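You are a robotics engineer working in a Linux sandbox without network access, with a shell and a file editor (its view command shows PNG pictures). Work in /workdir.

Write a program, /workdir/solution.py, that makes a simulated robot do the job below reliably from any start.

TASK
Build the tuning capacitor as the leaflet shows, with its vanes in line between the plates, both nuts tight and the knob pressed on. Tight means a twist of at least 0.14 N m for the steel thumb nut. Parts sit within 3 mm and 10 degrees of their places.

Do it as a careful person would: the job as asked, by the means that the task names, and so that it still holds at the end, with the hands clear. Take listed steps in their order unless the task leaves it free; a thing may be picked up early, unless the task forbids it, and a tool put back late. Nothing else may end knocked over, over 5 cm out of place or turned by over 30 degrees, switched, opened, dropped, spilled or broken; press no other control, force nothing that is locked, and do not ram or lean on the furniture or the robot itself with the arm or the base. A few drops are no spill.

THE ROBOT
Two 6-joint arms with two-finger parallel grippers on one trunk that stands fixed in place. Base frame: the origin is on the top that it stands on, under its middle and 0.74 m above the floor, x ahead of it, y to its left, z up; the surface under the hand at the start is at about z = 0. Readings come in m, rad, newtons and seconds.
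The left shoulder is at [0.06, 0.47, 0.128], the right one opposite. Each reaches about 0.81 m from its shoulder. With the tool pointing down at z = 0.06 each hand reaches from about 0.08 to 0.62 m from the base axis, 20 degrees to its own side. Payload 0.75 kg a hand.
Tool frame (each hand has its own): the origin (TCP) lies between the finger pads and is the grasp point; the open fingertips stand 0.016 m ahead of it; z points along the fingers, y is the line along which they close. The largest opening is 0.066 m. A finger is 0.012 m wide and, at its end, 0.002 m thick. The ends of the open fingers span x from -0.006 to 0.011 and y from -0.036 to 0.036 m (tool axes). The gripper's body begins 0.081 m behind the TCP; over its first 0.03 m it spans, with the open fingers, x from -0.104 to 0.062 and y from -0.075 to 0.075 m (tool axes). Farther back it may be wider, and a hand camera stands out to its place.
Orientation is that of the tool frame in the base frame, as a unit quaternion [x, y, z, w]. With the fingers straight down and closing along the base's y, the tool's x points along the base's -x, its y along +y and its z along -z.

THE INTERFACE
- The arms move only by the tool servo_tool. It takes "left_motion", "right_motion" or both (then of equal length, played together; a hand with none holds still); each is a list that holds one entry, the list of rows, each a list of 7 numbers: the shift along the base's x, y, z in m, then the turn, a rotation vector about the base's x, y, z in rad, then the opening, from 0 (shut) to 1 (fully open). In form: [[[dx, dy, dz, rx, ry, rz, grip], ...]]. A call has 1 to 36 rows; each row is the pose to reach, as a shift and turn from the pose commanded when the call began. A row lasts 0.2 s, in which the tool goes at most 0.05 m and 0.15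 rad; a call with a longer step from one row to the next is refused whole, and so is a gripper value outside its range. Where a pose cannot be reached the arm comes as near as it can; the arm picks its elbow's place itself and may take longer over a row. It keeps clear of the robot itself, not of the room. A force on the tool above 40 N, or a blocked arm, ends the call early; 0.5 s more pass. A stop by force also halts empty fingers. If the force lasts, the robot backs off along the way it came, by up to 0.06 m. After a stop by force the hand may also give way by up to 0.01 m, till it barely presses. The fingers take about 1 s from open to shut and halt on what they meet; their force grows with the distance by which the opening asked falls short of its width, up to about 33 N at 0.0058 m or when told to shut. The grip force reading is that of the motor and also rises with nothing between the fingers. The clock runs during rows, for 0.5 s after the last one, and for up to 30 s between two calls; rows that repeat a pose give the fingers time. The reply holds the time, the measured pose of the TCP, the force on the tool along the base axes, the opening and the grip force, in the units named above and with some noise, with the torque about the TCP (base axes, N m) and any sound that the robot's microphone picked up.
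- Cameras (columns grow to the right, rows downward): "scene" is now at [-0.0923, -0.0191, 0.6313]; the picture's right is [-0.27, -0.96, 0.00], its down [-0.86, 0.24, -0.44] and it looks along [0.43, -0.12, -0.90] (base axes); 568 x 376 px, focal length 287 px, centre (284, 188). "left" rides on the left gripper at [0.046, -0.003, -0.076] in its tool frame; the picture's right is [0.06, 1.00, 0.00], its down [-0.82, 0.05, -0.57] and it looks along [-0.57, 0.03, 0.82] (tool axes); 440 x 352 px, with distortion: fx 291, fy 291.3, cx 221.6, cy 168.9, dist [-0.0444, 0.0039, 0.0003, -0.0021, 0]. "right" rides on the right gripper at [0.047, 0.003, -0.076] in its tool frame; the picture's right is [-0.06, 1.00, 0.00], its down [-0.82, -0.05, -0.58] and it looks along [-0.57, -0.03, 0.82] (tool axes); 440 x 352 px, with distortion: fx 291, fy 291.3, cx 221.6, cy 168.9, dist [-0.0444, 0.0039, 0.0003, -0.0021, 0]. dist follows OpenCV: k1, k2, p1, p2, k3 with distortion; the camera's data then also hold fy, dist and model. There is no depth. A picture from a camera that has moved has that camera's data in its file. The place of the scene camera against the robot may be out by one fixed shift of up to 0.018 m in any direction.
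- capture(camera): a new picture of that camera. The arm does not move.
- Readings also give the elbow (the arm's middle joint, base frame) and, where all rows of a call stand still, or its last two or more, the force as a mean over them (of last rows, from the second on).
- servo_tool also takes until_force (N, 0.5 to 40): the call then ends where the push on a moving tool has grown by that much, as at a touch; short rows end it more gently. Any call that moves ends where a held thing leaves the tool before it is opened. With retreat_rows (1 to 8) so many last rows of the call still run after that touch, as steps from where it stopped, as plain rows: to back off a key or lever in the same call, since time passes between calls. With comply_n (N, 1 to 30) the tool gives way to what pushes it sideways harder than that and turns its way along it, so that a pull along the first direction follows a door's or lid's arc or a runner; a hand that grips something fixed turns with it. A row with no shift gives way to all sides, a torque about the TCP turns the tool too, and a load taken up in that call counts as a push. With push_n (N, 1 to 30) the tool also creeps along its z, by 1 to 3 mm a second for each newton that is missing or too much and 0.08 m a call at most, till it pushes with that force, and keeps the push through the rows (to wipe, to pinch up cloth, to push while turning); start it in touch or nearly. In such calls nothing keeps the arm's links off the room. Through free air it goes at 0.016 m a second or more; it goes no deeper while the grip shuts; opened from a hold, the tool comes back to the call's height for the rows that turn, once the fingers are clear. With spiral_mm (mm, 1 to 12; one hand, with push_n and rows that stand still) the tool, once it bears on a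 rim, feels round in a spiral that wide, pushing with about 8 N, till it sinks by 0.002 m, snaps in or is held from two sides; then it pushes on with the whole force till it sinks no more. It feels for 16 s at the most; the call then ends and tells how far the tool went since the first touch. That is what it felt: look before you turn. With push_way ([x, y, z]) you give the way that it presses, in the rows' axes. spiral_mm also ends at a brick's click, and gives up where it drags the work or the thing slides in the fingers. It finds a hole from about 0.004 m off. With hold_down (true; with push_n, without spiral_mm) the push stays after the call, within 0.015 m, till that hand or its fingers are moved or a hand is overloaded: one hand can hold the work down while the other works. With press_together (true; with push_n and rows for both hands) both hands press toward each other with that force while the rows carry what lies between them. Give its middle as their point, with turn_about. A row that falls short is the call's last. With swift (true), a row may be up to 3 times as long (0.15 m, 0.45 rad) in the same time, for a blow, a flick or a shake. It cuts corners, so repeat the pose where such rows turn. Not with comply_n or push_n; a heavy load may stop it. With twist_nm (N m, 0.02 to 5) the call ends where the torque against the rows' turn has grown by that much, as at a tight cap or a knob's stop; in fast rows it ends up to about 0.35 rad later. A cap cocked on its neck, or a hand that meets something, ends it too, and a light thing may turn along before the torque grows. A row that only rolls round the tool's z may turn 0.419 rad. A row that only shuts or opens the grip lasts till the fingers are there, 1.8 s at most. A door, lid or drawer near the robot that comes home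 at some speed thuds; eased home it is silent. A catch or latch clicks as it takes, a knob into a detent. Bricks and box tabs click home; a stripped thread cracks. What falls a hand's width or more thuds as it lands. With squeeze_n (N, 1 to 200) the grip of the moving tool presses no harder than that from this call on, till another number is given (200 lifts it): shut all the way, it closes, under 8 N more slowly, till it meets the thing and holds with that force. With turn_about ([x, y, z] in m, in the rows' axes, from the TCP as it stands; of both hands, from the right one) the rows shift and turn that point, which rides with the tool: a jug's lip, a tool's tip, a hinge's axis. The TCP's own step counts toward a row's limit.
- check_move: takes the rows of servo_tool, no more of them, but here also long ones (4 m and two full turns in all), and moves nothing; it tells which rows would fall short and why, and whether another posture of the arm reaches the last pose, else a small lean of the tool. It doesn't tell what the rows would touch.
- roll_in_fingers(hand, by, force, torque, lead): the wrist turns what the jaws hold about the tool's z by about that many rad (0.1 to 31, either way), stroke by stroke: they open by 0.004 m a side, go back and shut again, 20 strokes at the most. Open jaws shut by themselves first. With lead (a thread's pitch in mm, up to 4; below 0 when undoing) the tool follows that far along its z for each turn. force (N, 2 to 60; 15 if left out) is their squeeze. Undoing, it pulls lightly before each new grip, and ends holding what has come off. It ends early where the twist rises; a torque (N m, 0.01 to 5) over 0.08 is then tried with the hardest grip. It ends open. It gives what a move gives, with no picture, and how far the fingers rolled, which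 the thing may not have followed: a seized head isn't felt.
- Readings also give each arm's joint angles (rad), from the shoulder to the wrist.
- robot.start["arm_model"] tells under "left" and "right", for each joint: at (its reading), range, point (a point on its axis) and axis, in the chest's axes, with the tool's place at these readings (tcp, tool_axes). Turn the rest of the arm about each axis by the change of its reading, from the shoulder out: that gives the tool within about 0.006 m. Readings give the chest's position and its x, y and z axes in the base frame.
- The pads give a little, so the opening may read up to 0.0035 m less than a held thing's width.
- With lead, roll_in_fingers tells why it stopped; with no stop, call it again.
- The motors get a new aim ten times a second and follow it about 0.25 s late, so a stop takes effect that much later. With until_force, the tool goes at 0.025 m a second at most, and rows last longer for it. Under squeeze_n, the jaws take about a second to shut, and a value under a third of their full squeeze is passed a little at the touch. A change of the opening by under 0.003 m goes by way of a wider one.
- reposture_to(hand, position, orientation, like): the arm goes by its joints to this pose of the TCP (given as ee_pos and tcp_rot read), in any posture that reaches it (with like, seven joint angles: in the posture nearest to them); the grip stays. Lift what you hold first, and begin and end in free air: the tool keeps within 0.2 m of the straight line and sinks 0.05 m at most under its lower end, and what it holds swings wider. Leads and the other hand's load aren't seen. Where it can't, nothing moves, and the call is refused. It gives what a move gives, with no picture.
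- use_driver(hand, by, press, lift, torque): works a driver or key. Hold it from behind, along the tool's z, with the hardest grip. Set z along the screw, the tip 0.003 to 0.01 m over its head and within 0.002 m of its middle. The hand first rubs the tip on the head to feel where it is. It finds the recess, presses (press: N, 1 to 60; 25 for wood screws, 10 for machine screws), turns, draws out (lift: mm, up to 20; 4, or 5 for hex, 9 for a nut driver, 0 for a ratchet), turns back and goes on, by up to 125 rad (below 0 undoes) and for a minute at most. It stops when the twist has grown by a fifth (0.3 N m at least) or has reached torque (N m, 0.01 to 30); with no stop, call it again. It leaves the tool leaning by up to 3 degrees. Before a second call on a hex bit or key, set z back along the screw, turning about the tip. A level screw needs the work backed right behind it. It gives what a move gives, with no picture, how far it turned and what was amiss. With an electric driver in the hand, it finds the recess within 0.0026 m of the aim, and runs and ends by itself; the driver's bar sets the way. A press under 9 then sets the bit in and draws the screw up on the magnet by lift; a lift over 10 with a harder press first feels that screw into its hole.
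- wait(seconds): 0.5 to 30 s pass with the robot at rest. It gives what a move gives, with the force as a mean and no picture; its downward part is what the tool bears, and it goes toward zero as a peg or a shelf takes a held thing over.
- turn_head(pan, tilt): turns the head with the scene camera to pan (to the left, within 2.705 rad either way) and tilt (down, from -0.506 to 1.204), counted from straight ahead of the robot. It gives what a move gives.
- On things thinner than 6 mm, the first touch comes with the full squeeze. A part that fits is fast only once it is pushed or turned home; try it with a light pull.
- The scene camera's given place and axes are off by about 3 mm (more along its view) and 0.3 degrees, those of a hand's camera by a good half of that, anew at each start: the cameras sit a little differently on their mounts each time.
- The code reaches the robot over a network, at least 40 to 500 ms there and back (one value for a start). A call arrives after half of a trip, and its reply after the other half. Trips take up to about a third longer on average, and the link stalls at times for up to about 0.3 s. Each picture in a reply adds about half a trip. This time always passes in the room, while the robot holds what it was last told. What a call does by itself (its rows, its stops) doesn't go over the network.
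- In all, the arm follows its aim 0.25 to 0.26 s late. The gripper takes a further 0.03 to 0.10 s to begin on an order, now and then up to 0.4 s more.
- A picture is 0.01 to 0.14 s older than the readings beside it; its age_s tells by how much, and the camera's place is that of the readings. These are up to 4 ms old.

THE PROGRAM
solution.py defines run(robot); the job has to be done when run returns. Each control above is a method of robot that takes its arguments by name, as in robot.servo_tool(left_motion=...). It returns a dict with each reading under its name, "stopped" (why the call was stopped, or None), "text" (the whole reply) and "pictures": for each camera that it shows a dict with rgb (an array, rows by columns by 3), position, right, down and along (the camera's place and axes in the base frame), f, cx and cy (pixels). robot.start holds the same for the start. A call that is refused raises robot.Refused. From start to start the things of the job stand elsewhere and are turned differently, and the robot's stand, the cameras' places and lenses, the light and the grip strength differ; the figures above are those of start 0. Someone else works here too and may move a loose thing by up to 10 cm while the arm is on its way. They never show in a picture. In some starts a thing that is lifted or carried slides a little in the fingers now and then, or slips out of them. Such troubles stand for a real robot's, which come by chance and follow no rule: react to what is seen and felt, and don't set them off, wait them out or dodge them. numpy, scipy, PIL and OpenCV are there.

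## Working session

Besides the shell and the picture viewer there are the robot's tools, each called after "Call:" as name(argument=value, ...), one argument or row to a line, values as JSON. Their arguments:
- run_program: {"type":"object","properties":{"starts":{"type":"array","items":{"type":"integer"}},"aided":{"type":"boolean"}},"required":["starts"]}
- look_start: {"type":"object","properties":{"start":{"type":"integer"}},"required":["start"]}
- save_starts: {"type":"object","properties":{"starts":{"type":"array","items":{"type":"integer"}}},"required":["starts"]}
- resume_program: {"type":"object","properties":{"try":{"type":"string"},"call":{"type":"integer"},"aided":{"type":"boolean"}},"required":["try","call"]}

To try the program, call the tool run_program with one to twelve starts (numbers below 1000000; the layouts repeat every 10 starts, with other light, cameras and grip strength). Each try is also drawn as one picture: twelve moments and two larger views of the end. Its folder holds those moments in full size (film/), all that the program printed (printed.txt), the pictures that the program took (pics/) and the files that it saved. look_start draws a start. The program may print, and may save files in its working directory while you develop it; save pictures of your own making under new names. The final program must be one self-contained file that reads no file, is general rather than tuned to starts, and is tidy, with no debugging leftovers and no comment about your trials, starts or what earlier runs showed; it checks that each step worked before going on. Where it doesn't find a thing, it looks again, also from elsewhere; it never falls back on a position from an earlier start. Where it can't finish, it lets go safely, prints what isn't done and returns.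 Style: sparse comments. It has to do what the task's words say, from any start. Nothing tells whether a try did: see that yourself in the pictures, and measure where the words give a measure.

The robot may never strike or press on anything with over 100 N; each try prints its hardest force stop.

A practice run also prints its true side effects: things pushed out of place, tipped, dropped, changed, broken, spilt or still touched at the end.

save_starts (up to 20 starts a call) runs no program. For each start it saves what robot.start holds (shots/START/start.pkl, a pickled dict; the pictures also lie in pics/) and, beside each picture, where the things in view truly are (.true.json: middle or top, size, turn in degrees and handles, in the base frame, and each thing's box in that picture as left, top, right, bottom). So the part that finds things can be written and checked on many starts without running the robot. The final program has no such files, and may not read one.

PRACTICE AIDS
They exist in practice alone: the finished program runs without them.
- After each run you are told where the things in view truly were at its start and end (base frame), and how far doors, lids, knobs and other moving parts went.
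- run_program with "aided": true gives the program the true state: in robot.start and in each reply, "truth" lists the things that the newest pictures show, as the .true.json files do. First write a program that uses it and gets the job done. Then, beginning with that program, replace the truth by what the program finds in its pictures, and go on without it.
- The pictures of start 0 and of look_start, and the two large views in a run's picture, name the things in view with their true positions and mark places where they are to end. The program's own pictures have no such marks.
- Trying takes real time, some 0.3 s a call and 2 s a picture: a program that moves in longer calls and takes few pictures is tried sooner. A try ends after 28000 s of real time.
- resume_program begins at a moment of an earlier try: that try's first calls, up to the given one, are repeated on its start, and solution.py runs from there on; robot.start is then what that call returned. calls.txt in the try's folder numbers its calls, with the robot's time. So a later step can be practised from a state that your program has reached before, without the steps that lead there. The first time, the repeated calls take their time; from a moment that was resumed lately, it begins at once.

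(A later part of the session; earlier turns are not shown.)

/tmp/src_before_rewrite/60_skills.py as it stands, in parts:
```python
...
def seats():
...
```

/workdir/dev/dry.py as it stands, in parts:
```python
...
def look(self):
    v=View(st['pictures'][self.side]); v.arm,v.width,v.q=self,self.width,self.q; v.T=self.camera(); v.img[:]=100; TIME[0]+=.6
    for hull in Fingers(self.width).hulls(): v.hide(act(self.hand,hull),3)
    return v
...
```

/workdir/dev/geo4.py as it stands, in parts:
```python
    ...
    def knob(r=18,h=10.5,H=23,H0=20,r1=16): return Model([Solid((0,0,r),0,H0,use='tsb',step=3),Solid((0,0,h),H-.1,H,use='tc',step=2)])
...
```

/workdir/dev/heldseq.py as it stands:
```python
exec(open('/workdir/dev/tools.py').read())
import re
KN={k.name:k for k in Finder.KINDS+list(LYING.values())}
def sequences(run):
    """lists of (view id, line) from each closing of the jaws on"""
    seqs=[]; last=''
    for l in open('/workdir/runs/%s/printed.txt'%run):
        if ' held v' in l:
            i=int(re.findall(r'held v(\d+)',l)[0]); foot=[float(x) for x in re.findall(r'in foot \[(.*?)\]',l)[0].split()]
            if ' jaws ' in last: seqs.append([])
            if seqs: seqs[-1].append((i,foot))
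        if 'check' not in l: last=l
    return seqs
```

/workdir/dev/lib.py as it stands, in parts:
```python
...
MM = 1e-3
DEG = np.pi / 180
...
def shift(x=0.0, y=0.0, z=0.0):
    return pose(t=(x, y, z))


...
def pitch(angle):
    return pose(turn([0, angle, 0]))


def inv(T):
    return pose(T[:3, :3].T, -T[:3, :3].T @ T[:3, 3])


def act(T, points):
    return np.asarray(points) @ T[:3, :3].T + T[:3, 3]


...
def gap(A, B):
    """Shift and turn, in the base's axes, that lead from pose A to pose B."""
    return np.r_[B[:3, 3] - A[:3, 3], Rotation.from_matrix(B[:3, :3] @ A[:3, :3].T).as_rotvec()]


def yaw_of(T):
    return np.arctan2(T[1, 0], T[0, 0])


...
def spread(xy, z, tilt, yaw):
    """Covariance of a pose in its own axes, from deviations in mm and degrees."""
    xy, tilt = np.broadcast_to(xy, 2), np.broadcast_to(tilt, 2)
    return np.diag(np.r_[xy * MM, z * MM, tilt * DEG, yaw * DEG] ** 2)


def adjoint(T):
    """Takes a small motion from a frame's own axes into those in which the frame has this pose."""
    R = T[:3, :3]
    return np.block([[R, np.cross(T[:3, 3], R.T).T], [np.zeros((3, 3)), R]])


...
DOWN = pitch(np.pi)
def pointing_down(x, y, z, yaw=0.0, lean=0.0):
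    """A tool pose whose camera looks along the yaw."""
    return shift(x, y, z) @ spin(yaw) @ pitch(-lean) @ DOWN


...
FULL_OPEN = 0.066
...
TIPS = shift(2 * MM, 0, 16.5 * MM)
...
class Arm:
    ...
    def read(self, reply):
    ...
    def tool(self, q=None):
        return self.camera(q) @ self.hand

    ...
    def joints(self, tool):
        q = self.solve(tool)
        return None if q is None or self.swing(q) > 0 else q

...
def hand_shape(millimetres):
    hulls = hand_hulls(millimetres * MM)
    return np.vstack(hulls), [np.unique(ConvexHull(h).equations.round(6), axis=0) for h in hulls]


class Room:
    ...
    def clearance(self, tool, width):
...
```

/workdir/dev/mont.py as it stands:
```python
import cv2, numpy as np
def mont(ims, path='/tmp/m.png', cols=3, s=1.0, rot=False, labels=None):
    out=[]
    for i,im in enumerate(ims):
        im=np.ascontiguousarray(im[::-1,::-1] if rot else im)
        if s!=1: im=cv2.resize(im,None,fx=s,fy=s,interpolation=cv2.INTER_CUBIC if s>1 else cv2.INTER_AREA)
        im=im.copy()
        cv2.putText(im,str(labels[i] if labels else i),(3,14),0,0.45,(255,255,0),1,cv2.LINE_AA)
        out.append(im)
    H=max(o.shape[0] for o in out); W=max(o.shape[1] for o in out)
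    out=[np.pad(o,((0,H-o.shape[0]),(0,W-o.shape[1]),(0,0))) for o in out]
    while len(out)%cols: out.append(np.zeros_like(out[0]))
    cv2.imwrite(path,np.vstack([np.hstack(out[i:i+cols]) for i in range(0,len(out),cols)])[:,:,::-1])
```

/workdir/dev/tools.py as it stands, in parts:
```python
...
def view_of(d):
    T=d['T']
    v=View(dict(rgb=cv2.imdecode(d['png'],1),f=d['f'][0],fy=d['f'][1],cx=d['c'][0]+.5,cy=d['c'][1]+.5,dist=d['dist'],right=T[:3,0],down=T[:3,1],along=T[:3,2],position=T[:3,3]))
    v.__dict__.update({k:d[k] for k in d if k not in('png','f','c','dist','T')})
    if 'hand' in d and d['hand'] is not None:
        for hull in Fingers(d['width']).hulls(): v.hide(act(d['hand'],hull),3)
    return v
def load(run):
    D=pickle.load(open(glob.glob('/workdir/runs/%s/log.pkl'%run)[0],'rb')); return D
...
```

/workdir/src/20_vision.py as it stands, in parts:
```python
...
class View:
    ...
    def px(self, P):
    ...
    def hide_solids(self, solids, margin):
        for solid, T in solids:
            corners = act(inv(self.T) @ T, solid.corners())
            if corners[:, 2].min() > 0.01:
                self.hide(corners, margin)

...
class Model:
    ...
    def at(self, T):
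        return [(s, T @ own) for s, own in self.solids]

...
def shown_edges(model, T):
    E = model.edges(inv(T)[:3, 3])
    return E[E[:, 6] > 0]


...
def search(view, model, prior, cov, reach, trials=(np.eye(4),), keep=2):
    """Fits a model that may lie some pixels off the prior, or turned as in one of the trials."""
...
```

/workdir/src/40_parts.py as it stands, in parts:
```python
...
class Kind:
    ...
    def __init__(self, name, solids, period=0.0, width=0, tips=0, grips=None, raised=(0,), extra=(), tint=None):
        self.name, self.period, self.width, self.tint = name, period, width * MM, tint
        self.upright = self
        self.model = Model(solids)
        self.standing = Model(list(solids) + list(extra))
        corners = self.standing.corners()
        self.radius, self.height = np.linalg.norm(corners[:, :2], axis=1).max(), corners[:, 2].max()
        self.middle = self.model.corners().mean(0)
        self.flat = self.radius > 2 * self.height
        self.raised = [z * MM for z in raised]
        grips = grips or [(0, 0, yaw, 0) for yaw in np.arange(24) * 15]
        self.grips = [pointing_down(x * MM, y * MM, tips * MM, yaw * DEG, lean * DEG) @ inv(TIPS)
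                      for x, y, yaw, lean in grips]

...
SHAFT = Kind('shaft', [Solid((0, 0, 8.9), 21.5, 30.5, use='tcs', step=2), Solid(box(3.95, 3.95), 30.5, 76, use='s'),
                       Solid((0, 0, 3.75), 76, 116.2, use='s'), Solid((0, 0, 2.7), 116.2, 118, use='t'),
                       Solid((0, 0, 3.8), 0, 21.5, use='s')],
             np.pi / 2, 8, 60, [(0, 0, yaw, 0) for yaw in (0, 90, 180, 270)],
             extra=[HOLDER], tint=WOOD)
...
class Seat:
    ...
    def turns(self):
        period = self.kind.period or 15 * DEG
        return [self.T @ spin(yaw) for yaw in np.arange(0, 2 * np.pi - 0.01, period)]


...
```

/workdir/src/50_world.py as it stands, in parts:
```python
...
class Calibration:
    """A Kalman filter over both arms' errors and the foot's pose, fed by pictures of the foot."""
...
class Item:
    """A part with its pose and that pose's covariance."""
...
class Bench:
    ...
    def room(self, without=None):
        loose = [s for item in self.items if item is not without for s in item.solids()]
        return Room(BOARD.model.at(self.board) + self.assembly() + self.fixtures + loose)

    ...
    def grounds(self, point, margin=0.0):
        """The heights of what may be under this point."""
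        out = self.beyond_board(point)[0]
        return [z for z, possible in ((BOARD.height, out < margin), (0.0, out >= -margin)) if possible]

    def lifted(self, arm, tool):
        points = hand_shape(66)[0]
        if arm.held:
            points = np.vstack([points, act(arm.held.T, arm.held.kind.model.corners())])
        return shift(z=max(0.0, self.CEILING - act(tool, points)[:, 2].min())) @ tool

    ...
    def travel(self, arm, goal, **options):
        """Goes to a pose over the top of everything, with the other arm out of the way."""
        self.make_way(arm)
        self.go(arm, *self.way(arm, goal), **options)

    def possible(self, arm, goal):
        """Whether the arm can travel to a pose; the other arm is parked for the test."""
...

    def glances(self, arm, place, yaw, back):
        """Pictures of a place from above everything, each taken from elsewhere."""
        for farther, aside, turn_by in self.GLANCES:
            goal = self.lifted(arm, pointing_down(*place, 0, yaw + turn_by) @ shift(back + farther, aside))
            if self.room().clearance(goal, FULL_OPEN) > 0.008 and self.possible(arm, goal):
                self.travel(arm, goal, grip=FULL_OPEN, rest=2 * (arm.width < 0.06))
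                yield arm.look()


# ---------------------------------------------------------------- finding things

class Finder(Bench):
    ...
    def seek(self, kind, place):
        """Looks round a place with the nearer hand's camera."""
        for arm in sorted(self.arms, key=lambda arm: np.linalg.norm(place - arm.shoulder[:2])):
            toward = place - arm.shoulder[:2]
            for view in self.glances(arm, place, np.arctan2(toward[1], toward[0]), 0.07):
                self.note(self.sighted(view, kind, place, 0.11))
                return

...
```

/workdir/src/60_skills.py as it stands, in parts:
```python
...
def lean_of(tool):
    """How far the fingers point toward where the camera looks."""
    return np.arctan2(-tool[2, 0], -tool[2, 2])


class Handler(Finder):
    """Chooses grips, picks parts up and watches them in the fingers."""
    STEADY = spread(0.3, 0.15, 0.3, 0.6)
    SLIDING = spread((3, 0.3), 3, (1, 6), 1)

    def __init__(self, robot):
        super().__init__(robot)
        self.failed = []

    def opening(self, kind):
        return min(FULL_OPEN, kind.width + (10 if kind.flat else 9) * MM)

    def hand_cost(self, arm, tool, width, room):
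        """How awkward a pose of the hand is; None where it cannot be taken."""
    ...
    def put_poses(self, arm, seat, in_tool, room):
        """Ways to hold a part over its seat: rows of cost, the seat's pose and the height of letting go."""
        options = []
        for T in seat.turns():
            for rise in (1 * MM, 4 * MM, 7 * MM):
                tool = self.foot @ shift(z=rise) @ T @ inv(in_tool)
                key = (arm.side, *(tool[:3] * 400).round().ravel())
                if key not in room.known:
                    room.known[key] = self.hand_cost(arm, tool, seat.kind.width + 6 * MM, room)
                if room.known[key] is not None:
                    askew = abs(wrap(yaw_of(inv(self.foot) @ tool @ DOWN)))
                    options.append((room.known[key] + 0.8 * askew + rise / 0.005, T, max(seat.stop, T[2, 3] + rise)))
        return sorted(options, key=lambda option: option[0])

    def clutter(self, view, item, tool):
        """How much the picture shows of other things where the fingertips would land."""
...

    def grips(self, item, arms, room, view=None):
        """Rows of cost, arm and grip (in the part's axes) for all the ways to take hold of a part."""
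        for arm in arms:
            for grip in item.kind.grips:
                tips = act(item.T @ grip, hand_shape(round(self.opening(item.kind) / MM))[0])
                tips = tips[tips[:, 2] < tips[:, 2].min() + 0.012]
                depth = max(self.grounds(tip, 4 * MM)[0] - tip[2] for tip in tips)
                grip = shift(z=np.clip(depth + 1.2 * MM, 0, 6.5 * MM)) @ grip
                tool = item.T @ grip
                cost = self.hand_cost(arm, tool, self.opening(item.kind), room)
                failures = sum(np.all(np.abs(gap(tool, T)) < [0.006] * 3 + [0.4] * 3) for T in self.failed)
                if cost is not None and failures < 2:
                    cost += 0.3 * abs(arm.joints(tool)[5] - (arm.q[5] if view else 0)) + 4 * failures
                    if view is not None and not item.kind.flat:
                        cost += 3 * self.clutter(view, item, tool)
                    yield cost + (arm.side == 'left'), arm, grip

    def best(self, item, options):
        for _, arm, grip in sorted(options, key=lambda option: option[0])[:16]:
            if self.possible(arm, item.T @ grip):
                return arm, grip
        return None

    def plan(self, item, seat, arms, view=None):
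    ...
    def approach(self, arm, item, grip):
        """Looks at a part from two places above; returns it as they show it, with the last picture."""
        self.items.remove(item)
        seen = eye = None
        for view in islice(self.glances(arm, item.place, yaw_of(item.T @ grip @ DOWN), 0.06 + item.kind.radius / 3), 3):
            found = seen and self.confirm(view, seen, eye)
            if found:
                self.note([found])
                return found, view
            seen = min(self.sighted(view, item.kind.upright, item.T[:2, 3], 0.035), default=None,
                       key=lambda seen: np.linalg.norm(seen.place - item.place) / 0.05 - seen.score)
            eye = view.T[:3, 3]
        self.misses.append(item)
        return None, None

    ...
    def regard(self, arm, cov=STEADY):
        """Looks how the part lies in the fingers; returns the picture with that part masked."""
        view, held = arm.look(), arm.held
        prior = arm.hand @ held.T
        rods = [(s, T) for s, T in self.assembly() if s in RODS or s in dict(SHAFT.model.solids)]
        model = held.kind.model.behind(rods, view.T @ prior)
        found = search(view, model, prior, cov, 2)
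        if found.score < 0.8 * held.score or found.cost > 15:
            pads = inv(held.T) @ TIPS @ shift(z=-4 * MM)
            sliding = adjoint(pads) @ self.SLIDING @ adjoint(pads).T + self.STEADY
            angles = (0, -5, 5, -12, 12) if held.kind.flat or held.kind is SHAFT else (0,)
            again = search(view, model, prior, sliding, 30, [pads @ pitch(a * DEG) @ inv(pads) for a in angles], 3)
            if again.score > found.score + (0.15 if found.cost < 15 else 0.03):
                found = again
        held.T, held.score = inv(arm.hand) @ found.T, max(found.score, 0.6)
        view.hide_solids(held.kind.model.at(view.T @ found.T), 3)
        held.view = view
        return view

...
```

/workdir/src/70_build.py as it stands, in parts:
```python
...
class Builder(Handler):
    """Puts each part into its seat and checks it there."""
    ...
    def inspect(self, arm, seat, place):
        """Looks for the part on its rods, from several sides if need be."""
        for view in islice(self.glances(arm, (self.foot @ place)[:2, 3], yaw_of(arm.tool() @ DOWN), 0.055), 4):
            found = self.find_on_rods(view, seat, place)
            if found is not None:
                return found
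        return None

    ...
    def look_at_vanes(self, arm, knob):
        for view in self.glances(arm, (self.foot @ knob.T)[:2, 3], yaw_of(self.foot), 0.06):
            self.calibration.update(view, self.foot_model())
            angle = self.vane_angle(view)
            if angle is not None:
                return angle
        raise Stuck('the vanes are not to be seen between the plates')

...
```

```bash
cd /workdir && python3 - <<'EOF'
p='src/50_world.py'; s=open(p).read()
old=s[s.index("    def glances(self"):s.index("# ---------------------------------------------------------------- finding things")]
new='''    def glances(self, arm, place, back, yaw=None):
        """Pictures of a place from above everything, each taken from elsewhere."""
        toward = place - arm.shoulder[:2]
        for heading in [yaw] * (yaw is not None) + [np.arctan2(toward[1], toward[0])]:
            for farther, aside, turn_by in self.GLANCES:
                goal = self.lifted(arm, pointing_down(*place, 0, heading + turn_by) @ shift(back + farther, aside))
                if self.room().clearance(goal, FULL_OPEN) > 0.008 and self.possible(arm, goal):
                    self.travel(arm, goal, grip=FULL_OPEN, rest=2 * (arm.width < 0.06))
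                    yield arm.look()


'''
s=s.replace(old,new)
s=s.replace("""            toward = place - arm.shoulder[:2]
            for view in self.glances(arm, place, np.arctan2(toward[1], toward[0]), 0.07):
""","""            for view in self.glances(arm, place, 0.07):
""")
open(p,'w').write(s)
p='src/60_skills.py'; s=open(p).read()
s=s.replace("self.glances(arm, item.place, yaw_of(item.T @ grip @ DOWN), 0.06 + item.kind.radius / 3)","self.glances(arm, item.place, 0.06 + item.kind.radius / 3, yaw_of(item.T @ grip @ DOWN))")
s=s.replace("""        options = []
        for T in seat.turns():
            for rise""","""        options = []
        for T in [] if seat.stop and abs(lean_of(inv(in_tool))) > 12 * DEG else seat.turns():
            for rise""")
s=s.replace("""                    if view is not None and not item.kind.flat:
""","""                    if item.kind is item.kind.upright and abs(lean_of(grip)) > 12 * DEG:
                        cost += 5
                    if view is not None and not item.kind.flat:
""")
open(p,'w').write(s)
p='src/70_build.py'; s=open(p).read()
s=s.replace("self.glances(arm, (self.foot @ place)[:2, 3], yaw_of(arm.tool() @ DOWN), 0.055)","self.glances(arm, (self.foot @ place)[:2, 3], 0.055, yaw_of(arm.tool() @ DOWN))")
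s=s.replace("self.glances(arm, (self.foot @ knob.T)[:2, 3], yaw_of(self.foot), 0.06)","self.glances(arm, (self.foot @ knob.T)[:2, 3], 0.06, yaw_of(self.foot))")
open(p,'w').write(s)
p='src/40_parts.py'; s=open(p).read()
s=s.replace("grips = grips or [(0, 0, yaw, 0) for yaw in np.arange(24) * 15]","grips = grips or [(0, 0, yaw, lean) for lean in (0, 20, -20) for yaw in np.arange(24) * 15]")
open(p,'w').write(s)
EOF
grep -n "glances(" src/*.py | cut -c1-60
(for n in 7 0; do python3 dev/dry.py $n > /tmp/dry$n.txt 2>&1; done) & (for n in 8 5; do python3 dev/dry.py $n > /tmp/dry$n.txt 2>&1; done); wait
for n in 0 5 7 8; do echo "== $n"; grep -E "set down|SURVEY|DONE|Trouble|Stuck|Error|lying|left sleeve|room|clear [012]\.|lean -?20" /tmp/dry$n.txt | grep -v "plate\|put end" | head -12| cut -c1-150; done; grep cpu /tmp/dry8.txt | tr '\n' ';'; tail -22 /tmp/dry8.txt
```

```text
src/50_world.py:161:    def glances(self, arm, place, back, 
src/50_world.py:376:            for view in self.glances(arm
src/60_skills.py:131:        for view in islice(self.glances
src/70_build.py:154:        for view in islice(self.glances(
src/70_build.py:237:        for view in self.glances(arm, (s
== 0
   grasp left sleeve [243.53  42.91   9.  ] lean 0 q [ 1.17  0.51  1.52 -0.    1.12 -0.23] clear 4.0
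   grasp left sleeve [296.53  22.91   9.  ] lean 0 q [ 1.08  0.64  1.29 -0.    1.22  0.02] clear 4.0
DONE sim 1111.800000000004 worst swing 0.0004610170348241377
== 5
   grasp right sleeve [ 392.45 -324.04    0.  ] lean 0 q [ 0.42  0.22  2.   -0.    0.92 -2.04] clear 1.2
   grasp right lying sleeve [  45.45 -269.04    0.  ] lean -22 q [ 1.25 -0.14  2.58  0.48  0.89  0.91] clear 2.5
   set down [ 257.32 -194.     28.22] [ 1.36  0.12  2.51 -1.55  0.75  2.45]
   grasp right knob [ 107.88 -124.85    9.  ] lean 0 q [1.43 0.18 2.05 0.   0.92 1.17] clear 1.7
DONE sim 1129.0000000000039 worst swing 0.00040948381395421174
== 7
   grasp left sleeve [319.12  26.45   9.  ] lean 0 q [ 1.05  0.66  1.25 -0.    1.23 -1.36] clear 4.0
   grasp right lying sleeve [401.12 -36.55   0.  ] lean -22 q [ 1.01  0.62  1.41 -0.37  0.88 -2.12] clear 2.1
   set down [ 286.8  -223.77   28.22] [ 1.28  0.16  2.46 -1.39  0.84  2.43]
DONE sim 1146.4000000000033 worst swing 0.0004177339052693213
== 8
   grasp left sleeve [305.6   52.47   9.  ] lean 0 q [ 1.04  0.57  1.42 -0.    1.16 -0.53] clear 4.0
   grasp left sleeve [275.38  49.89   9.  ] lean 0 q [ 1.1   0.53  1.48  0.    1.13 -0.  ] clear 4.0
   grasp right sleeve [ -5.56 -74.67  -0.  ] lean -20 q [1.61 0.21 2.1  0.42 0.61 2.07] clear 2.1
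DONE sim 1114.200000000004 worst swing 0.00047790075916308294
shaft cpu 0.6 sim 48;plate cpu 0.6 sim 60;vane cpu 3.3 sim 58;sleeve cpu 6.9 sim 50;sleeve cpu 4.1 sim 53;plate cpu 1.2 sim 58;vane cpu 5.7 sim 54;sleeve cpu 5.4 sim 55;sleeve cpu 6.1 sim 58;plate cpu 0.9 sim 55;vane cpu 4.4 sim 53;sleeve cpu 7.6 sim 54;sleeve cpu 5.5 sim 59;plate cpu 0.6 sim 50;sleeve cpu 3.5 sim 56;sleeve cpu 5.4 sim 46;end plate cpu 0.5 sim 46;nut cpu 3.3 sim 61;nut cpu 3.0 sim 52;knob cpu 3.2 sim 43;   grasp left plate [332.03 145.88  19.  ] lean 5 q [ 0.77  0.28  1.89  0.08  0.92 -0.84] clear 6.5
   put end 81.2 q [ 1.27  0.54  1.2   0.03  1.32 -0.31] clear 6.2
plate cpu 0.6 sim 50
   grasp right sleeve [ -5.56 -74.67  -0.  ] lean -20 q [1.61 0.21 2.1  0.42 0.61 2.07] clear 2.1
   put end 82.9 q [1.13 0.59 1.13 0.32 1.57 1.11] clear 5.4
sleeve cpu 3.5 sim 56
   grasp right sleeve [  -7.62 -284.11   -0.  ] lean 0 q [ 1.91 -0.24  2.6   0.    0.78  1.45] clear 4.0
   put end 79.9 q [1.18 0.14 1.8  0.   1.2  1.18] clear 4.7
sleeve cpu 5.4 sim 46
   grasp right end plate [331.  -61.7  19. ] lean 0 q [ 1.    0.56  1.41 -0.    1.17 -0.57] clear 8.0
   put end 94.2 q [ 1.26  0.29  1.56  0.    1.3  -0.31] clear 7.0
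end plate cpu 0.5 sim 46
   grasp right nut [94.97  7.9   9.  ] lean 0 q [1.5  0.54 1.45 0.   1.14 0.97] clear 4.0
   put end 105.0 q [1.27 0.46 1.22 0.   1.45 1.27] clear 9.8
nut cpu 3.3 sim 61
   grasp right nut [ 94.99 -51.95   9.  ] lean 0 q [1.49 0.37 1.75 0.   1.02 2.27] clear 4.0
   put end 105.0 q [1.19 0.11 1.75 0.   1.28 1.18] clear 9.8
nut cpu 3.0 sim 52
   grasp right knob [  95.56 -117.14    9.  ] lean 0 q [1.47 0.2  2.02 0.   0.93 0.42] clear 4.0
   put end 109.0 q [1.29 0.25 1.54 0.   1.35 1.29] clear 14.8
knob cpu 3.2 sim 43
DONE sim 1114.200000000004 worst swing 0.00047790075916308294
```

```bash
cd /workdir && python3 - <<'EOF'
p='src/60_skills.py'; s=open(p).read()
old=s[s.index("    def grips(self, item"):s.index("    def best(self")]
new='''    def grips(self, item, arms, room, view=None):
        """Rows of cost, arm and grip (in the part's axes) for the ways to take hold of a part."""
        kind, options = item.kind, []
        for grip in kind.grips:
            penalty = 5 * (kind is kind.upright and leans(grip))
            if penalty and any(cost < penalty for cost, _, _ in options):
                continue
            tips = act(item.T @ grip, hand_shape(round(self.opening(kind) / MM))[0])
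            tips = tips[tips[:, 2] < tips[:, 2].min() + 0.012]
            depth = max(self.grounds(tip, 4 * MM)[0] - tip[2] for tip in tips)
            grip = shift(z=np.clip(depth + 1.2 * MM, 0, 6.5 * MM)) @ grip
            tool = item.T @ grip
            failures = sum(np.all(np.abs(gap(tool, T)) < [0.006] * 3 + [0.4] * 3) for T in self.failed)
            for arm in arms if failures < 2 else ():
                cost = self.hand_cost(arm, tool, self.opening(kind), room)
                if cost is not None:
                    cost += 0.3 * abs(arm.joints(tool)[5] - (arm.q[5] if view else 0)) + (arm.side == 'left')
                    if view is not None and not kind.flat:
                        cost += 3 * self.clutter(view, item, tool)
                    options.append((cost + penalty + 4 * failures, arm, grip))
        return options

'''
s=s.replace(old,new)
s=s.replace("seat.stop and abs(lean_of(inv(in_tool))) > 12 * DEG","seat.stop and leans(inv(in_tool))")
s=s.replace('''    return np.arctan2(-tool[2, 0], -tool[2, 2])
''','''    return np.arctan2(-tool[2, 0], -tool[2, 2])


def leans(tool):
    return abs(lean_of(tool)) > 12 * DEG
''')
open(p,'w').write(s)
EOF
cat > /tmp/t_held.py <<'EOF'
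exec(open('/workdir/dev/heldseq.py').read())
import time
rng=np.random.default_rng(0)
tot={}
for run in sys.argv[1:]:
    D=load(run); st=pickle.load(open('/workdir/shots/0/start.pkl','rb'))
    class R: start=st
    h=Builder(R())
    states={c:pickle.loads(b) for c,b in D['states'].items()}
    for seq in sequences(run):
        d0=D['views'][seq[0][0]]; kind=KN[d0['tag']]
        S=states[max(c for c in states if c<=d0['call'])]
        h.calibration=Calibration(h.arms,S['foot']); h.built=[Item(KN[r[0]],r[1]) for r in S['built']]
        arm=h.arms[d0['side']=='right']; arm.hand=d0['hand']
        old=lambda d:[F for F in d['fits'] if F['label']=='held'][0]
        if old(d0)['score']<.3: continue
        arm.held=Item(kind,inv(arm.hand)@old(d0)['T'],score=.7)
        for i,_ in seq:
            d=D['views'][i]; arm.look=lambda:view_of(d); T0=arm.held.T; s0=arm.held.score
            h.regard(arm); T1,s1=arm.held.T,arm.held.score
            holes=[s for s in seats() if s.kind is kind][0].holes
            err=lambda A,B:np.linalg.norm(act(A,holes)-act(B,holes),axis=1).max()*1e3
            e=err(T1,inv(arm.hand)@old(d)['T']); t=tot.setdefault(kind.name,[0,0,0,0]); t[0]+=1
            if err(T0,T1)>1.5 or e>1.5: t[1]+=1; print(run,i,kind.name,'jump %.1f vs old %.1f'%(err(T0,T1),e),'score %.2f->%.2f old %.2f'%(s0,s1,old(d)['score']),gap(T0,T1)*1e3)
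            if i in (seq[1][0] if len(seq)>1 else -1,):
                pads=TIPS@shift(z=-.004)
                arm.held.T=pads@shift(rng.normal()*.002,0,rng.uniform(0,.004))@pitch(rng.normal()*3*DEG)@inv(pads)@T1; e0=err(arm.held.T,T1)
                h.regard(arm); e=err(arm.held.T,T1); t[2]+=1
                if e>1.2: t[3]+=1; print(run,i,kind.name,'   perturbed %.1f -> %.1f'%(e0,e),'score %.2f vs %.2f'%(arm.held.score,s1),gap(T1,arm.held.T)*1e3)
                arm.held.T,arm.held.score=T1,s1
print(tot)
EOF
(python3 /tmp/t_held.py 011_start1 011_start2 > /tmp/h1.txt 2>&1 &  python3 /tmp/t_held.py 011_start9 011_start5 > /tmp/h2.txt 2>&1; wait); cat /tmp/h1.txt /tmp/h2.txt | cut -c1-170
```

```text
011_start1 18 shaft    perturbed 2.6 -> 2.6 score 0.73 vs 0.86 [ 2.39 -0.15  1.    1.46 33.71 -3.79]
011_start1 56 sleeve    perturbed 4.1 -> 1.8 score 0.61 vs 0.62 [-0.43  0.27  1.76 -1.87 32.55 -1.31]
011_start1 68 sleeve    perturbed 5.2 -> 2.0 score 0.67 vs 0.66 [-0.61  0.28  1.85 -2.27 43.84 -2.06]
011_start1 105 sleeve jump 0.2 vs old 2.0 score 0.72->0.61 old 0.75 [ 0.08  0.16  0.03  1.62 -1.97  0.01]
011_start1 105 sleeve    perturbed 3.9 -> 2.1 score 0.75 vs 0.61 [-0.72 -0.17  2.    3.02 48.98 -0.79]
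011_start1 106 sleeve jump 0.1 vs old 2.0 score 0.61->0.66 old 0.72 [ 0.07  0.01  0.01  0.8  -2.02  0.  ]
011_start1 107 sleeve jump 0.1 vs old 2.0 score 0.66->0.67 old 0.77 [-0.04  0.04  0.01  1.25 -1.27  0.01]
011_start1 108 sleeve jump 0.1 vs old 1.8 score 0.67->0.90 old 0.54 [-0.04 -0.14 -0.    0.4  -1.89 -0.  ]
011_start1 109 sleeve jump 0.0 vs old 1.8 score 0.90->0.94 old 0.60 [-0.01 -0.03  0.    0.62 -1.61  0.  ]
011_start1 110 sleeve jump 0.1 vs old 1.8 score 0.94->0.81 old 0.65 [-0.06 -0.05 -0.   -0.29  0.39 -0.  ]
011_start1 139 vane    perturbed 2.6 -> 2.4 score 0.71 vs 0.85 [-1.69 -0.11  1.64 -0.08 -4.5  -1.52]
011_start1 162 sleeve    perturbed 3.6 -> 3.7 score 0.71 vs 0.72 [-1.27  0.11  3.5   0.77 42.96 -0.02]
011_start1 165 sleeve jump 0.1 vs old 1.9 score 0.75->0.91 old 0.66 [-0.07  0.07  0.01  0.02 -3.11  0.02]
011_start1 166 sleeve jump 0.1 vs old 1.9 score 0.91->0.89 old 0.64 [-0.03  0.06  0.01  0.54 -2.57  0.02]
011_start1 167 sleeve jump 0.0 vs old 1.9 score 0.89->0.85 old 0.59 [-0.03  0.03  0.01  0.53 -1.71  0.01]
011_start1 173 plate    perturbed 10.4 -> 2.3 score 0.64 vs 0.88 [  1.95   0.01  -0.04  -1.23 -18.91  -2.97]
011_start1 191 sleeve jump 0.2 vs old 2.7 score 0.74->0.67 old 0.68 [ 0.07  0.22  0.03  1.33 -1.07  0.  ]
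011_start1 191 sleeve    perturbed 3.1 -> 3.0 score 0.72 vs 0.67 [-1.12 -0.27  2.79  6.19 49.57 -0.93]
011_start1 192 sleeve jump 0.0 vs old 2.7 score 0.67->0.63 old 0.69 [ 0.04 -0.    0.01  0.12 -0.16  0.  ]
011_start1 193 sleeve jump 2.8 vs old 0.1 score 0.63->0.76 old 0.74 [-1.1  -0.31  2.53 -3.51 47.64 -0.05]
011_start1 202 sleeve jump 0.2 vs old 2.8 score 0.73->0.60 old 0.72 [-0.04  0.21  0.01  2.15  0.84  0.01]
011_start1 202 sleeve    perturbed 0.9 -> 2.7 score 0.70 vs 0.60 [-0.86 -0.39  2.55 -0.86 48.59  0.75]
011_start1 203 sleeve jump 0.5 vs old 2.8 score 0.60->0.69 old 0.66 [ 0.26 -0.47  0.05 -1.82 -3.42 -0.02]
011_start1 204 sleeve jump 0.1 vs old 2.7 score 0.69->0.67 old 0.67 [-0.   -0.09  0.02 -0.36 -1.81 -0.01]
011_start1 205 sleeve jump 0.2 vs old 2.7 score 0.67->0.81 old 0.71 [-0.14  0.05 -0.    0.2  -2.27 -0.01]
011_start1 206 sleeve jump 0.3 vs old 2.7 score 0.81->0.80 old 0.65 [-0.08  0.25  0.    1.57 -2.48  0.  ]
011_start1 222 nut    perturbed 4.2 -> 4.2 score 0.60 vs 0.60 [-2.05 -0.2   3.61 -0.53 34.3   0.01]
011_start2 27 plate    perturbed 1.8 -> 1.2 score 0.83 vs 0.85 [-0.26 -0.03  0.7  -0.44 -9.52  0.61]
011_start2 54 sleeve    perturbed 4.8 -> 2.5 score 0.63 vs 0.70 [-0.78 -0.08  2.34 -7.05 50.44  1.29]
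011_start2 114 sleeve    perturbed 2.4 -> 2.3 score 0.60 vs 0.67 [ -1.6    0.1    1.67   0.34 -57.65   0.  ]
011_start2 125 sleeve    perturbed 4.4 -> 4.1 score 0.60 vs 0.63 [-1.64 -0.1   3.78 -0.07 28.75 -0.01]
011_start2 136 plate    perturbed 12.4 -> 1.9 score 0.65 vs 0.81 [  1.66  -0.02  -0.18  -3.16 -13.94  -2.1 ]
011_start2 160 sleeve    perturbed 1.2 -> 1.7 score 0.72 vs 0.70 [-0.54  0.16  1.63 -1.28 18.44 -0.51]
011_start2 163 sleeve jump 0.1 vs old 2.3 score 0.80->0.88 old 0.70 [-0.06  0.09  0.   -0.41  1.09  0.  ]
011_start2 164 sleeve jump 0.2 vs old 2.3 score 0.88->0.74 old 0.75 [-0.02  0.15 -0.    0.16  1.29 -0.01]
011_start2 165 sleeve jump 0.0 vs old 1.8 score 0.74->0.71 old 0.70 [ 0.01  0.01  0.    0.05  1.13 -0.01]
011_start2 192 sleeve    perturbed 2.2 -> 2.2 score 0.68 vs 0.72 [-0.36  0.01  2.15 -0.11 45.48  0.  ]
011_start2 202 sleeve    perturbed 2.3 -> 1.4 score 0.62 vs 0.60 [-0.44  0.04  1.36  1.15 31.33 -0.23]
011_start2 206 sleeve jump 0.2 vs old 1.8 score 0.82->0.77 old 0.72 [-0.08  0.14 -0.01 -0.41  1.58 -0.  ]
011_start2 243 nut jump 0.4 vs old 3.4 score 0.68->0.60 old 0.71 [-0.36  0.2  -0.01  0.94  3.35 -0.02]
011_start2 244 nut jump 0.2 vs old 3.5 score 0.60->0.62 old 0.71 [-0.18 -0.03 -0.02 -0.3   1.18 -0.  ]
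{'shaft': [10, 0, 2, 1], 'plate': [66, 0, 8, 3], 'vane': [51, 0, 6, 1], 'sleeve': [116, 21, 16, 12], 'end plate': [13, 0, 2, 0], 'nut': [22, 2, 4, 1], 'knob': [12, 0, 2, 
011_start9 18 shaft    perturbed 2.6 -> 2.2 score 0.82 vs 0.84 [ 2.09  0.1  -0.74 -0.96 57.69 -6.86]
011_start9 56 sleeve    perturbed 4.1 -> 2.1 score 0.67 vs 0.69 [-0.76 -0.26  1.98 -2.46 47.04  1.36]
011_start9 68 sleeve    perturbed 5.1 -> 1.3 score 0.69 vs 0.69 [ -0.62   0.05   1.14  -2.98 -20.63  -0.26]
011_start9 105 sleeve    perturbed 3.9 -> 2.6 score 0.60 vs 0.65 [-0.97 -0.19  2.45 -5.58 48.61 -1.33]
011_start9 116 sleeve    perturbed 2.1 -> 1.3 score 0.63 vs 0.64 [ -0.37  -0.06   1.25  -9.3  -26.22  -0.55]
011_start9 162 sleeve    perturbed 3.7 -> 3.7 score 0.68 vs 0.60 [-1.06 -0.11  3.57  0.33 40.23 -0.  ]
011_start9 173 plate    perturbed 10.4 -> 2.6 score 0.64 vs 0.88 [  2.28   0.04  -0.34   1.22 -17.48  -2.39]
011_start9 183 sleeve    perturbed 3.2 -> 1.9 score 0.66 vs 0.83 [-0.53 -0.06  1.78 -0.56 27.33 -0.29]
011_start9 186 sleeve jump 0.1 vs old 6.7 score 0.68->0.88 old 0.68 [ 0.05 -0.02 -0.01 -0.42  2.49  0.01]
011_start9 187 sleeve jump 2.9 vs old 3.6 score 0.88->0.63 old 0.82 [-2.87  0.25  0.05 -3.64 49.27 -0.06]
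011_start9 193 sleeve    perturbed 1.1 -> 2.4 score 0.63 vs 0.68 [-0.89 -0.06  2.26 -0.46 40.71  0.22]
011_start9 196 sleeve jump 0.1 vs old 6.6 score 0.62->0.60 old 0.65 [-0.09  0.04 -0.01 -0.32  1.75 -0.01]
011_start9 197 sleeve jump 1.5 vs old 6.0 score 0.60->0.60 old 0.80 [  0.07  -0.05  -1.45  -0.34 -54.45   0.13]
011_start9 213 nut jump 0.5 vs old 1.9 score 0.62->0.60 old 0.63 [-0.45 -0.03 -0.04 -0.16  2.69  0.01]
011_start9 213 nut    perturbed 4.2 -> 1.3 score 0.67 vs 0.60 [-0.49 -0.03  1.25 -1.96 10.1   0.43]
011_start9 214 nut jump 0.1 vs old 2.0 score 0.60->0.60 old 0.65 [-0.08  0.    0.    0.16  0.98  0.  ]
011_start9 215 nut jump 0.3 vs old 1.9 score 0.60->0.60 old 0.80 [ 0.24  0.15  0.06  0.83  0.48 -0.  ]
011_start9 216 nut jump 0.1 vs old 2.7 score 0.60->0.62 old 0.70 [-0.13 -0.05 -0.   -0.11  1.46  0.01]
011_start5 18 shaft    perturbed 2.2 -> 2.0 score 0.77 vs 0.93 [ -1.66  -0.08   1.19   0.96 -14.31  -2.24]
011_start5 27 plate    perturbed 7.7 -> 3.4 score 0.62 vs 0.93 [ -0.63   0.23  -0.7   19.65 -45.14  -5.79]
011_start5 54 sleeve    perturbed 4.8 -> 1.4 score 0.68 vs 0.68 [-0.43 -0.17  1.31 -1.42 45.8  -0.11]
011_start5 66 sleeve    perturbed 4.5 -> 4.1 score 0.60 vs 0.60 [-1.28 -0.14  3.92 -0.72 46.78  0.01]
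011_start5 104 sleeve    perturbed 4.4 -> 2.7 score 0.75 vs 0.71 [-0.98 -0.24  2.54  5.72 47.86  0.94]
011_start5 183 sleeve jump 0.0 vs old 1.5 score 0.68->0.60 old 0.71 [ 0.04  0.01  0.03  0.12  0.33 -0.  ]
011_start5 183 sleeve    perturbed 2.2 -> 1.5 score 0.71 vs 0.60 [-0.47 -0.07  1.46 -4.38 30.18  0.9 ]
011_start5 200 sleeve jump 0.1 vs old 1.9 score 0.70->0.92 old 0.68 [-0.03 -0.05 -0.01 -0.63  2.53 -0.01]
011_start5 201 sleeve jump 0.1 vs old 1.9 score 0.92->0.91 old 0.71 [ 0.06  0.07  0.   -0.29  1.96 -0.01]
011_start5 236 nut    perturbed 2.0 -> 1.8 score 0.81 vs 0.82 [ 1.25 -0.   -1.28 -0.94 41.62  0.06]
011_start5 251 nut    perturbed 2.5 -> 2.0 score 0.92 vs 0.72 [-0.72 -0.04  1.82 -2.68  8.82  0.28]
{'shaft': [10, 0, 2, 2], 'plate': [68, 0, 8, 2], 'vane': [50, 0, 6, 0], 'sleeve': [113, 7, 16, 11], 'end plate': [13, 0, 2, 0], 'nut': [17, 4, 4, 3], 'knob': [13, 0, 2, 0
```

```bash
cd /workdir && grep -B3 -A12 "held v185 " runs/011_start9/printed.txt | cut -c1-170; python3 - <<'EOF'
exec(open('/workdir/dev/tools.py').read())
D=load('011_start9'); ims=[]
for i in (182,183,184,185,186,187):
    im=(255*(cv2.imdecode(D['views'][i]['png'],1)/255.)**.8).astype(np.uint8)[60:220,150:300]
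    ims.append(cv2.resize(im,None,fx=3.5,fy=3.5,interpolation=cv2.INTER_CUBIC))
cv2.imwrite('/tmp/m.png',np.vstack([np.hstack(ims[:3]),np.hstack(ims[3:])])[...,::-1])
EOF
```

```text
[726 1128s]   hover right end 79.9 yaw 0 q [ 1.28  0.45  1.19 -0.    1.5   1.27]
[729 1133s]    settle n=3 miss 0.27 dz -0.1
[730 1135s]    move z 141.0 miss [ 0.27  0.1  -0.26  1.49 -3.5  -1.3 ] F [1.5 5.9 6. ]
[731 1135s]   held v185 0.73 w12.6 at [ 1.87 -0.15 24.44] by [-0.11 -0.05 -0.02 -0.6   3.49  0.  ] in foot [ 11.35  55.63 107.86]
[732 1138s]    move z 121.9 miss [ 0.44 -0.14  2.71  6.95 -1.43 -0.79] F [2.1 2.3 5.8]
[733 1138s]   held v186 0.68 w12.6 at [-4.76 -0.41 24.03] by [  -6.63   -0.26   -0.41    1.1  -412.72    0.1 ] in foot [18.13 55.32 89.05]
[734 1141s]    move z 116.1 miss [ 2.58 -0.36  3.47  4.93 -5.78 -7.48] F [ -6.7 -10.7  -0.9]
[735 1141s]   held v187 0.82 w12.1 at [-3.76 -0.02 22.22] by [   0.99    0.39   -1.81    0.37 -116.04   -1.  ] in foot [13.44 55.65 85.17]
[736 1144s]    jaws 20.1 force 0.0
[740 1149s]   cal v188 True 0.85 n151 cost 0.3 top moved [-0.06 -0.05 -0.03]
[740 1149s]   INSPECT v188 0.90 n42 [-0.04 -0.1  -1.13 -1.31 -6.67 -0.  ]
[740 1149s] STEP 15 sleeve
[740 1149s] CHECKPOINT 740
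[744 1155s]   approach v189 right [  37.94 -179.75    0.  ] ('sleeve', np.float32(0.93), array([  39.01, -179.48,   -0.67]), 0)
[748 1161s]   refine v190 0.66 n71 [  40.57 -179.77   -3.32] by [ 1.56 -0.29 -2.65 -0.13  0.32  0.  ]
[750 1163s]   refine v191 0.69 n71 [  40.96 -179.61   -2.97] by [0.39 0.16 0.35 0.21 0.92 0.  ]
```

View /tmp/m.png

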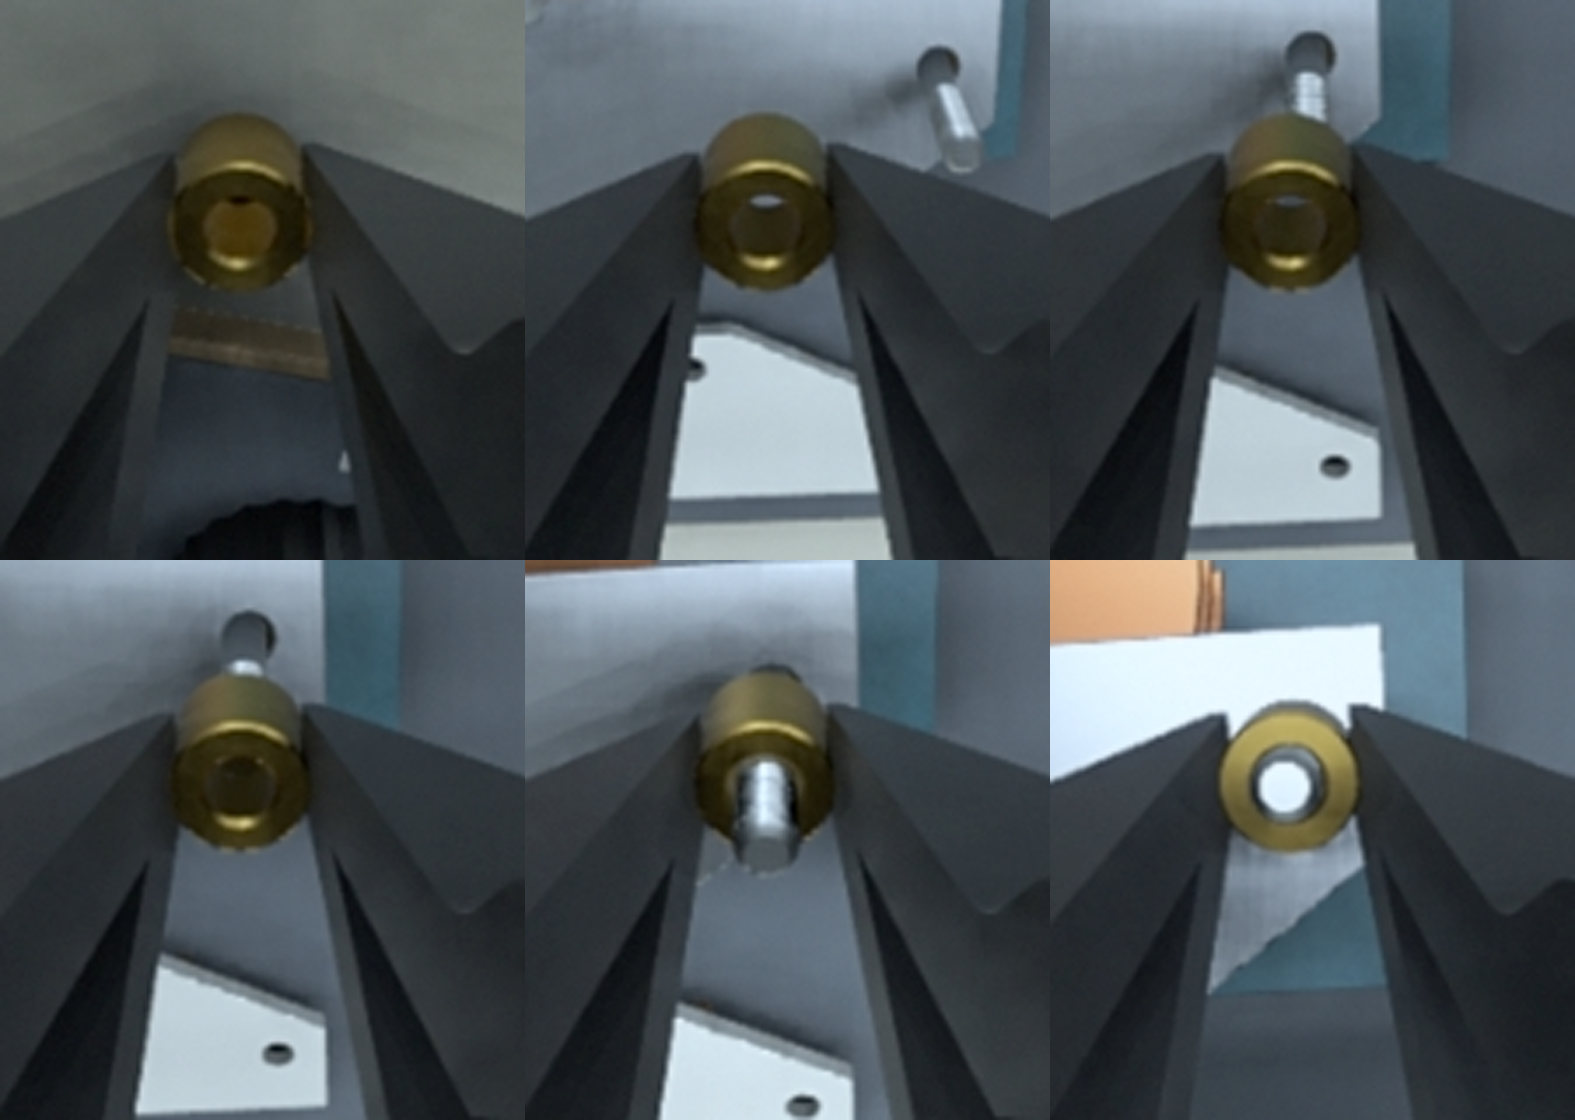

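```bash
cd /workdir && python3 - <<'EOF'
p='src/60_skills.py'; s=open(p).read()
old=s[s.index("        found = search(view, model, prior, cov, 2)\n"):s.index("        view.hide_solids(held.kind.model.at(view.T @ found.T), 3)")]
new='''        found = search(view, model, prior, cov, 2)
        pads = inv(held.T) @ TIPS @ shift(z=-4 * MM)
        sliding = adjoint(pads) @ self.SLIDING @ adjoint(pads).T + self.STEADY
        angles = (0, -2.5, 2.5, -5, 5, -8, 8, -12, 12) if held.kind.flat or held.kind is SHAFT else (0,)
        slid = search(view, model, prior, sliding, 30, [pads @ pitch(a * DEG) @ inv(pads) for a in angles], 4)
        points = shown_edges(model, prior)[:, :3]
        moved = np.linalg.norm(view.px(act(slid.T, points)) - view.px(act(prior, points)), axis=1)
        if moved.max(initial=0) > 3 and slid.score > 0.45 and slid.merit > found.merit + 0.06:
            found = slid
        held.T, held.score = inv(arm.hand) @ found.T, found.score
'''
s=s.replace(old,new).replace("SLIDING = spread((3, 0.3), 3, (1, 6), 1)","SLIDING = spread((1.5, 0.3), 4, (1, 5), 1)")
open(p,'w').write(s)
s=open('/tmp/t_held.py').read()
s=s.replace("rng.normal()*.002,0,rng.uniform(0,.004)","rng.normal()*.001,0,-rng.uniform(0,.005)").replace("if err(T0,T1)>1.5 or e>1.5","if err(T0,T1)>1.2").replace("if e>1.2:","if e>1.2 and np.linalg.norm((act(arm.held.T,holes)-act(T1,holes))[:,:2],axis=1).max()>.0009:")
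open('/tmp/t_held.py','w').write(s)
EOF
time (python3 /tmp/t_held.py 011_start1 011_start2 > /tmp/h1.txt 2>&1 &  python3 /tmp/t_held.py 011_start9 011_start5 > /tmp/h2.txt 2>&1; wait); cat /tmp/h1.txt /tmp/h2.txt | cut -c1-190
```

```text
011_start1 105 sleeve    perturbed 3.7 -> 3.6 score 0.61 vs 0.61 [ 1.28 -0.08 -3.36  0.13 18.59  0.  ]
011_start1 191 sleeve    perturbed 2.2 -> 2.5 score 0.64 vs 0.67 [-0.93 -0.29  2.35 -0.4  50.05 -0.58]
011_start2 80 plate    perturbed 5.9 -> 1.2 score 0.76 vs 0.82 [-1.06  0.02  0.11 -1.84  9.63  2.62]
{'shaft': [10, 0, 2, 0], 'plate': [66, 0, 8, 1], 'vane': [51, 0, 6, 0], 'sleeve': [116, 0, 16, 2], 'end plate': [13, 0, 2, 0], 'nut': [22, 0, 4, 0], 'knob': [12, 0, 2, 0]}
011_start9 18 shaft    perturbed 2.6 -> 2.2 score 0.76 vs 0.84 [ 1.75  0.05 -1.4  -0.47 38.19 -1.63]
011_start9 29 plate jump 1.3 vs old 0.1 score 0.84->0.82 old 0.83 [ 0.16 -0.    0.29  2.06 18.09 -1.12]
011_start9 105 sleeve    perturbed 3.7 -> 3.6 score 0.49 vs 0.65 [ 1.16  0.01 -3.39 -0.53 19.25  0.  ]
011_start9 162 sleeve    perturbed 4.4 -> 3.1 score 0.68 vs 0.59 [-0.9  -0.16  2.94  5.61 30.88  0.13]
011_start9 187 sleeve jump 3.6 vs old 4.2 score 0.88->0.57 old 0.82 [-1.66  0.28 -3.13 -5.99 32.29 -0.04]
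011_start9 193 sleeve    perturbed 1.4 -> 1.6 score 0.29 vs 0.68 [  1.19  -0.09  -1.05  -0.09 100.4    0.01]
011_start9 197 sleeve jump 3.2 vs old 3.8 score 0.53->0.62 old 0.80 [ -1.97  -0.06  -2.49  -6.78 -21.33   0.2 ]
011_start5 115 sleeve    perturbed 5.2 -> 5.4 score 0.39 vs 0.53 [ 2.84  0.02 -4.54  0.33 85.79 -0.02]
011_start5 192 sleeve jump 1.7 vs old 1.7 score 0.70->0.59 old 0.71 [ 0.6   0.5   1.5   0.07 90.78  0.48]
011_start5 236 nut    perturbed 1.3 -> 1.3 score 0.45 vs 0.82 [ 1.25 -0.03 -0.18 -0.32 72.89  0.01]
011_start5 251 nut    perturbed 2.0 -> 2.2 score 0.77 vs 0.72 [ 1.65  0.04 -1.5   0.   60.31  0.01]
{'shaft': [10, 0, 2, 1], 'plate': [68, 1, 8, 0], 'vane': [50, 0, 6, 0], 'sleeve': [113, 3, 16, 4], 'end plate': [13, 0, 2, 0], 'nut': [17, 0, 4, 2], 'knob': [13, 0, 2, 0]}
real	0m54.138s
user	1m44.013s
sys	0m2.400s
```

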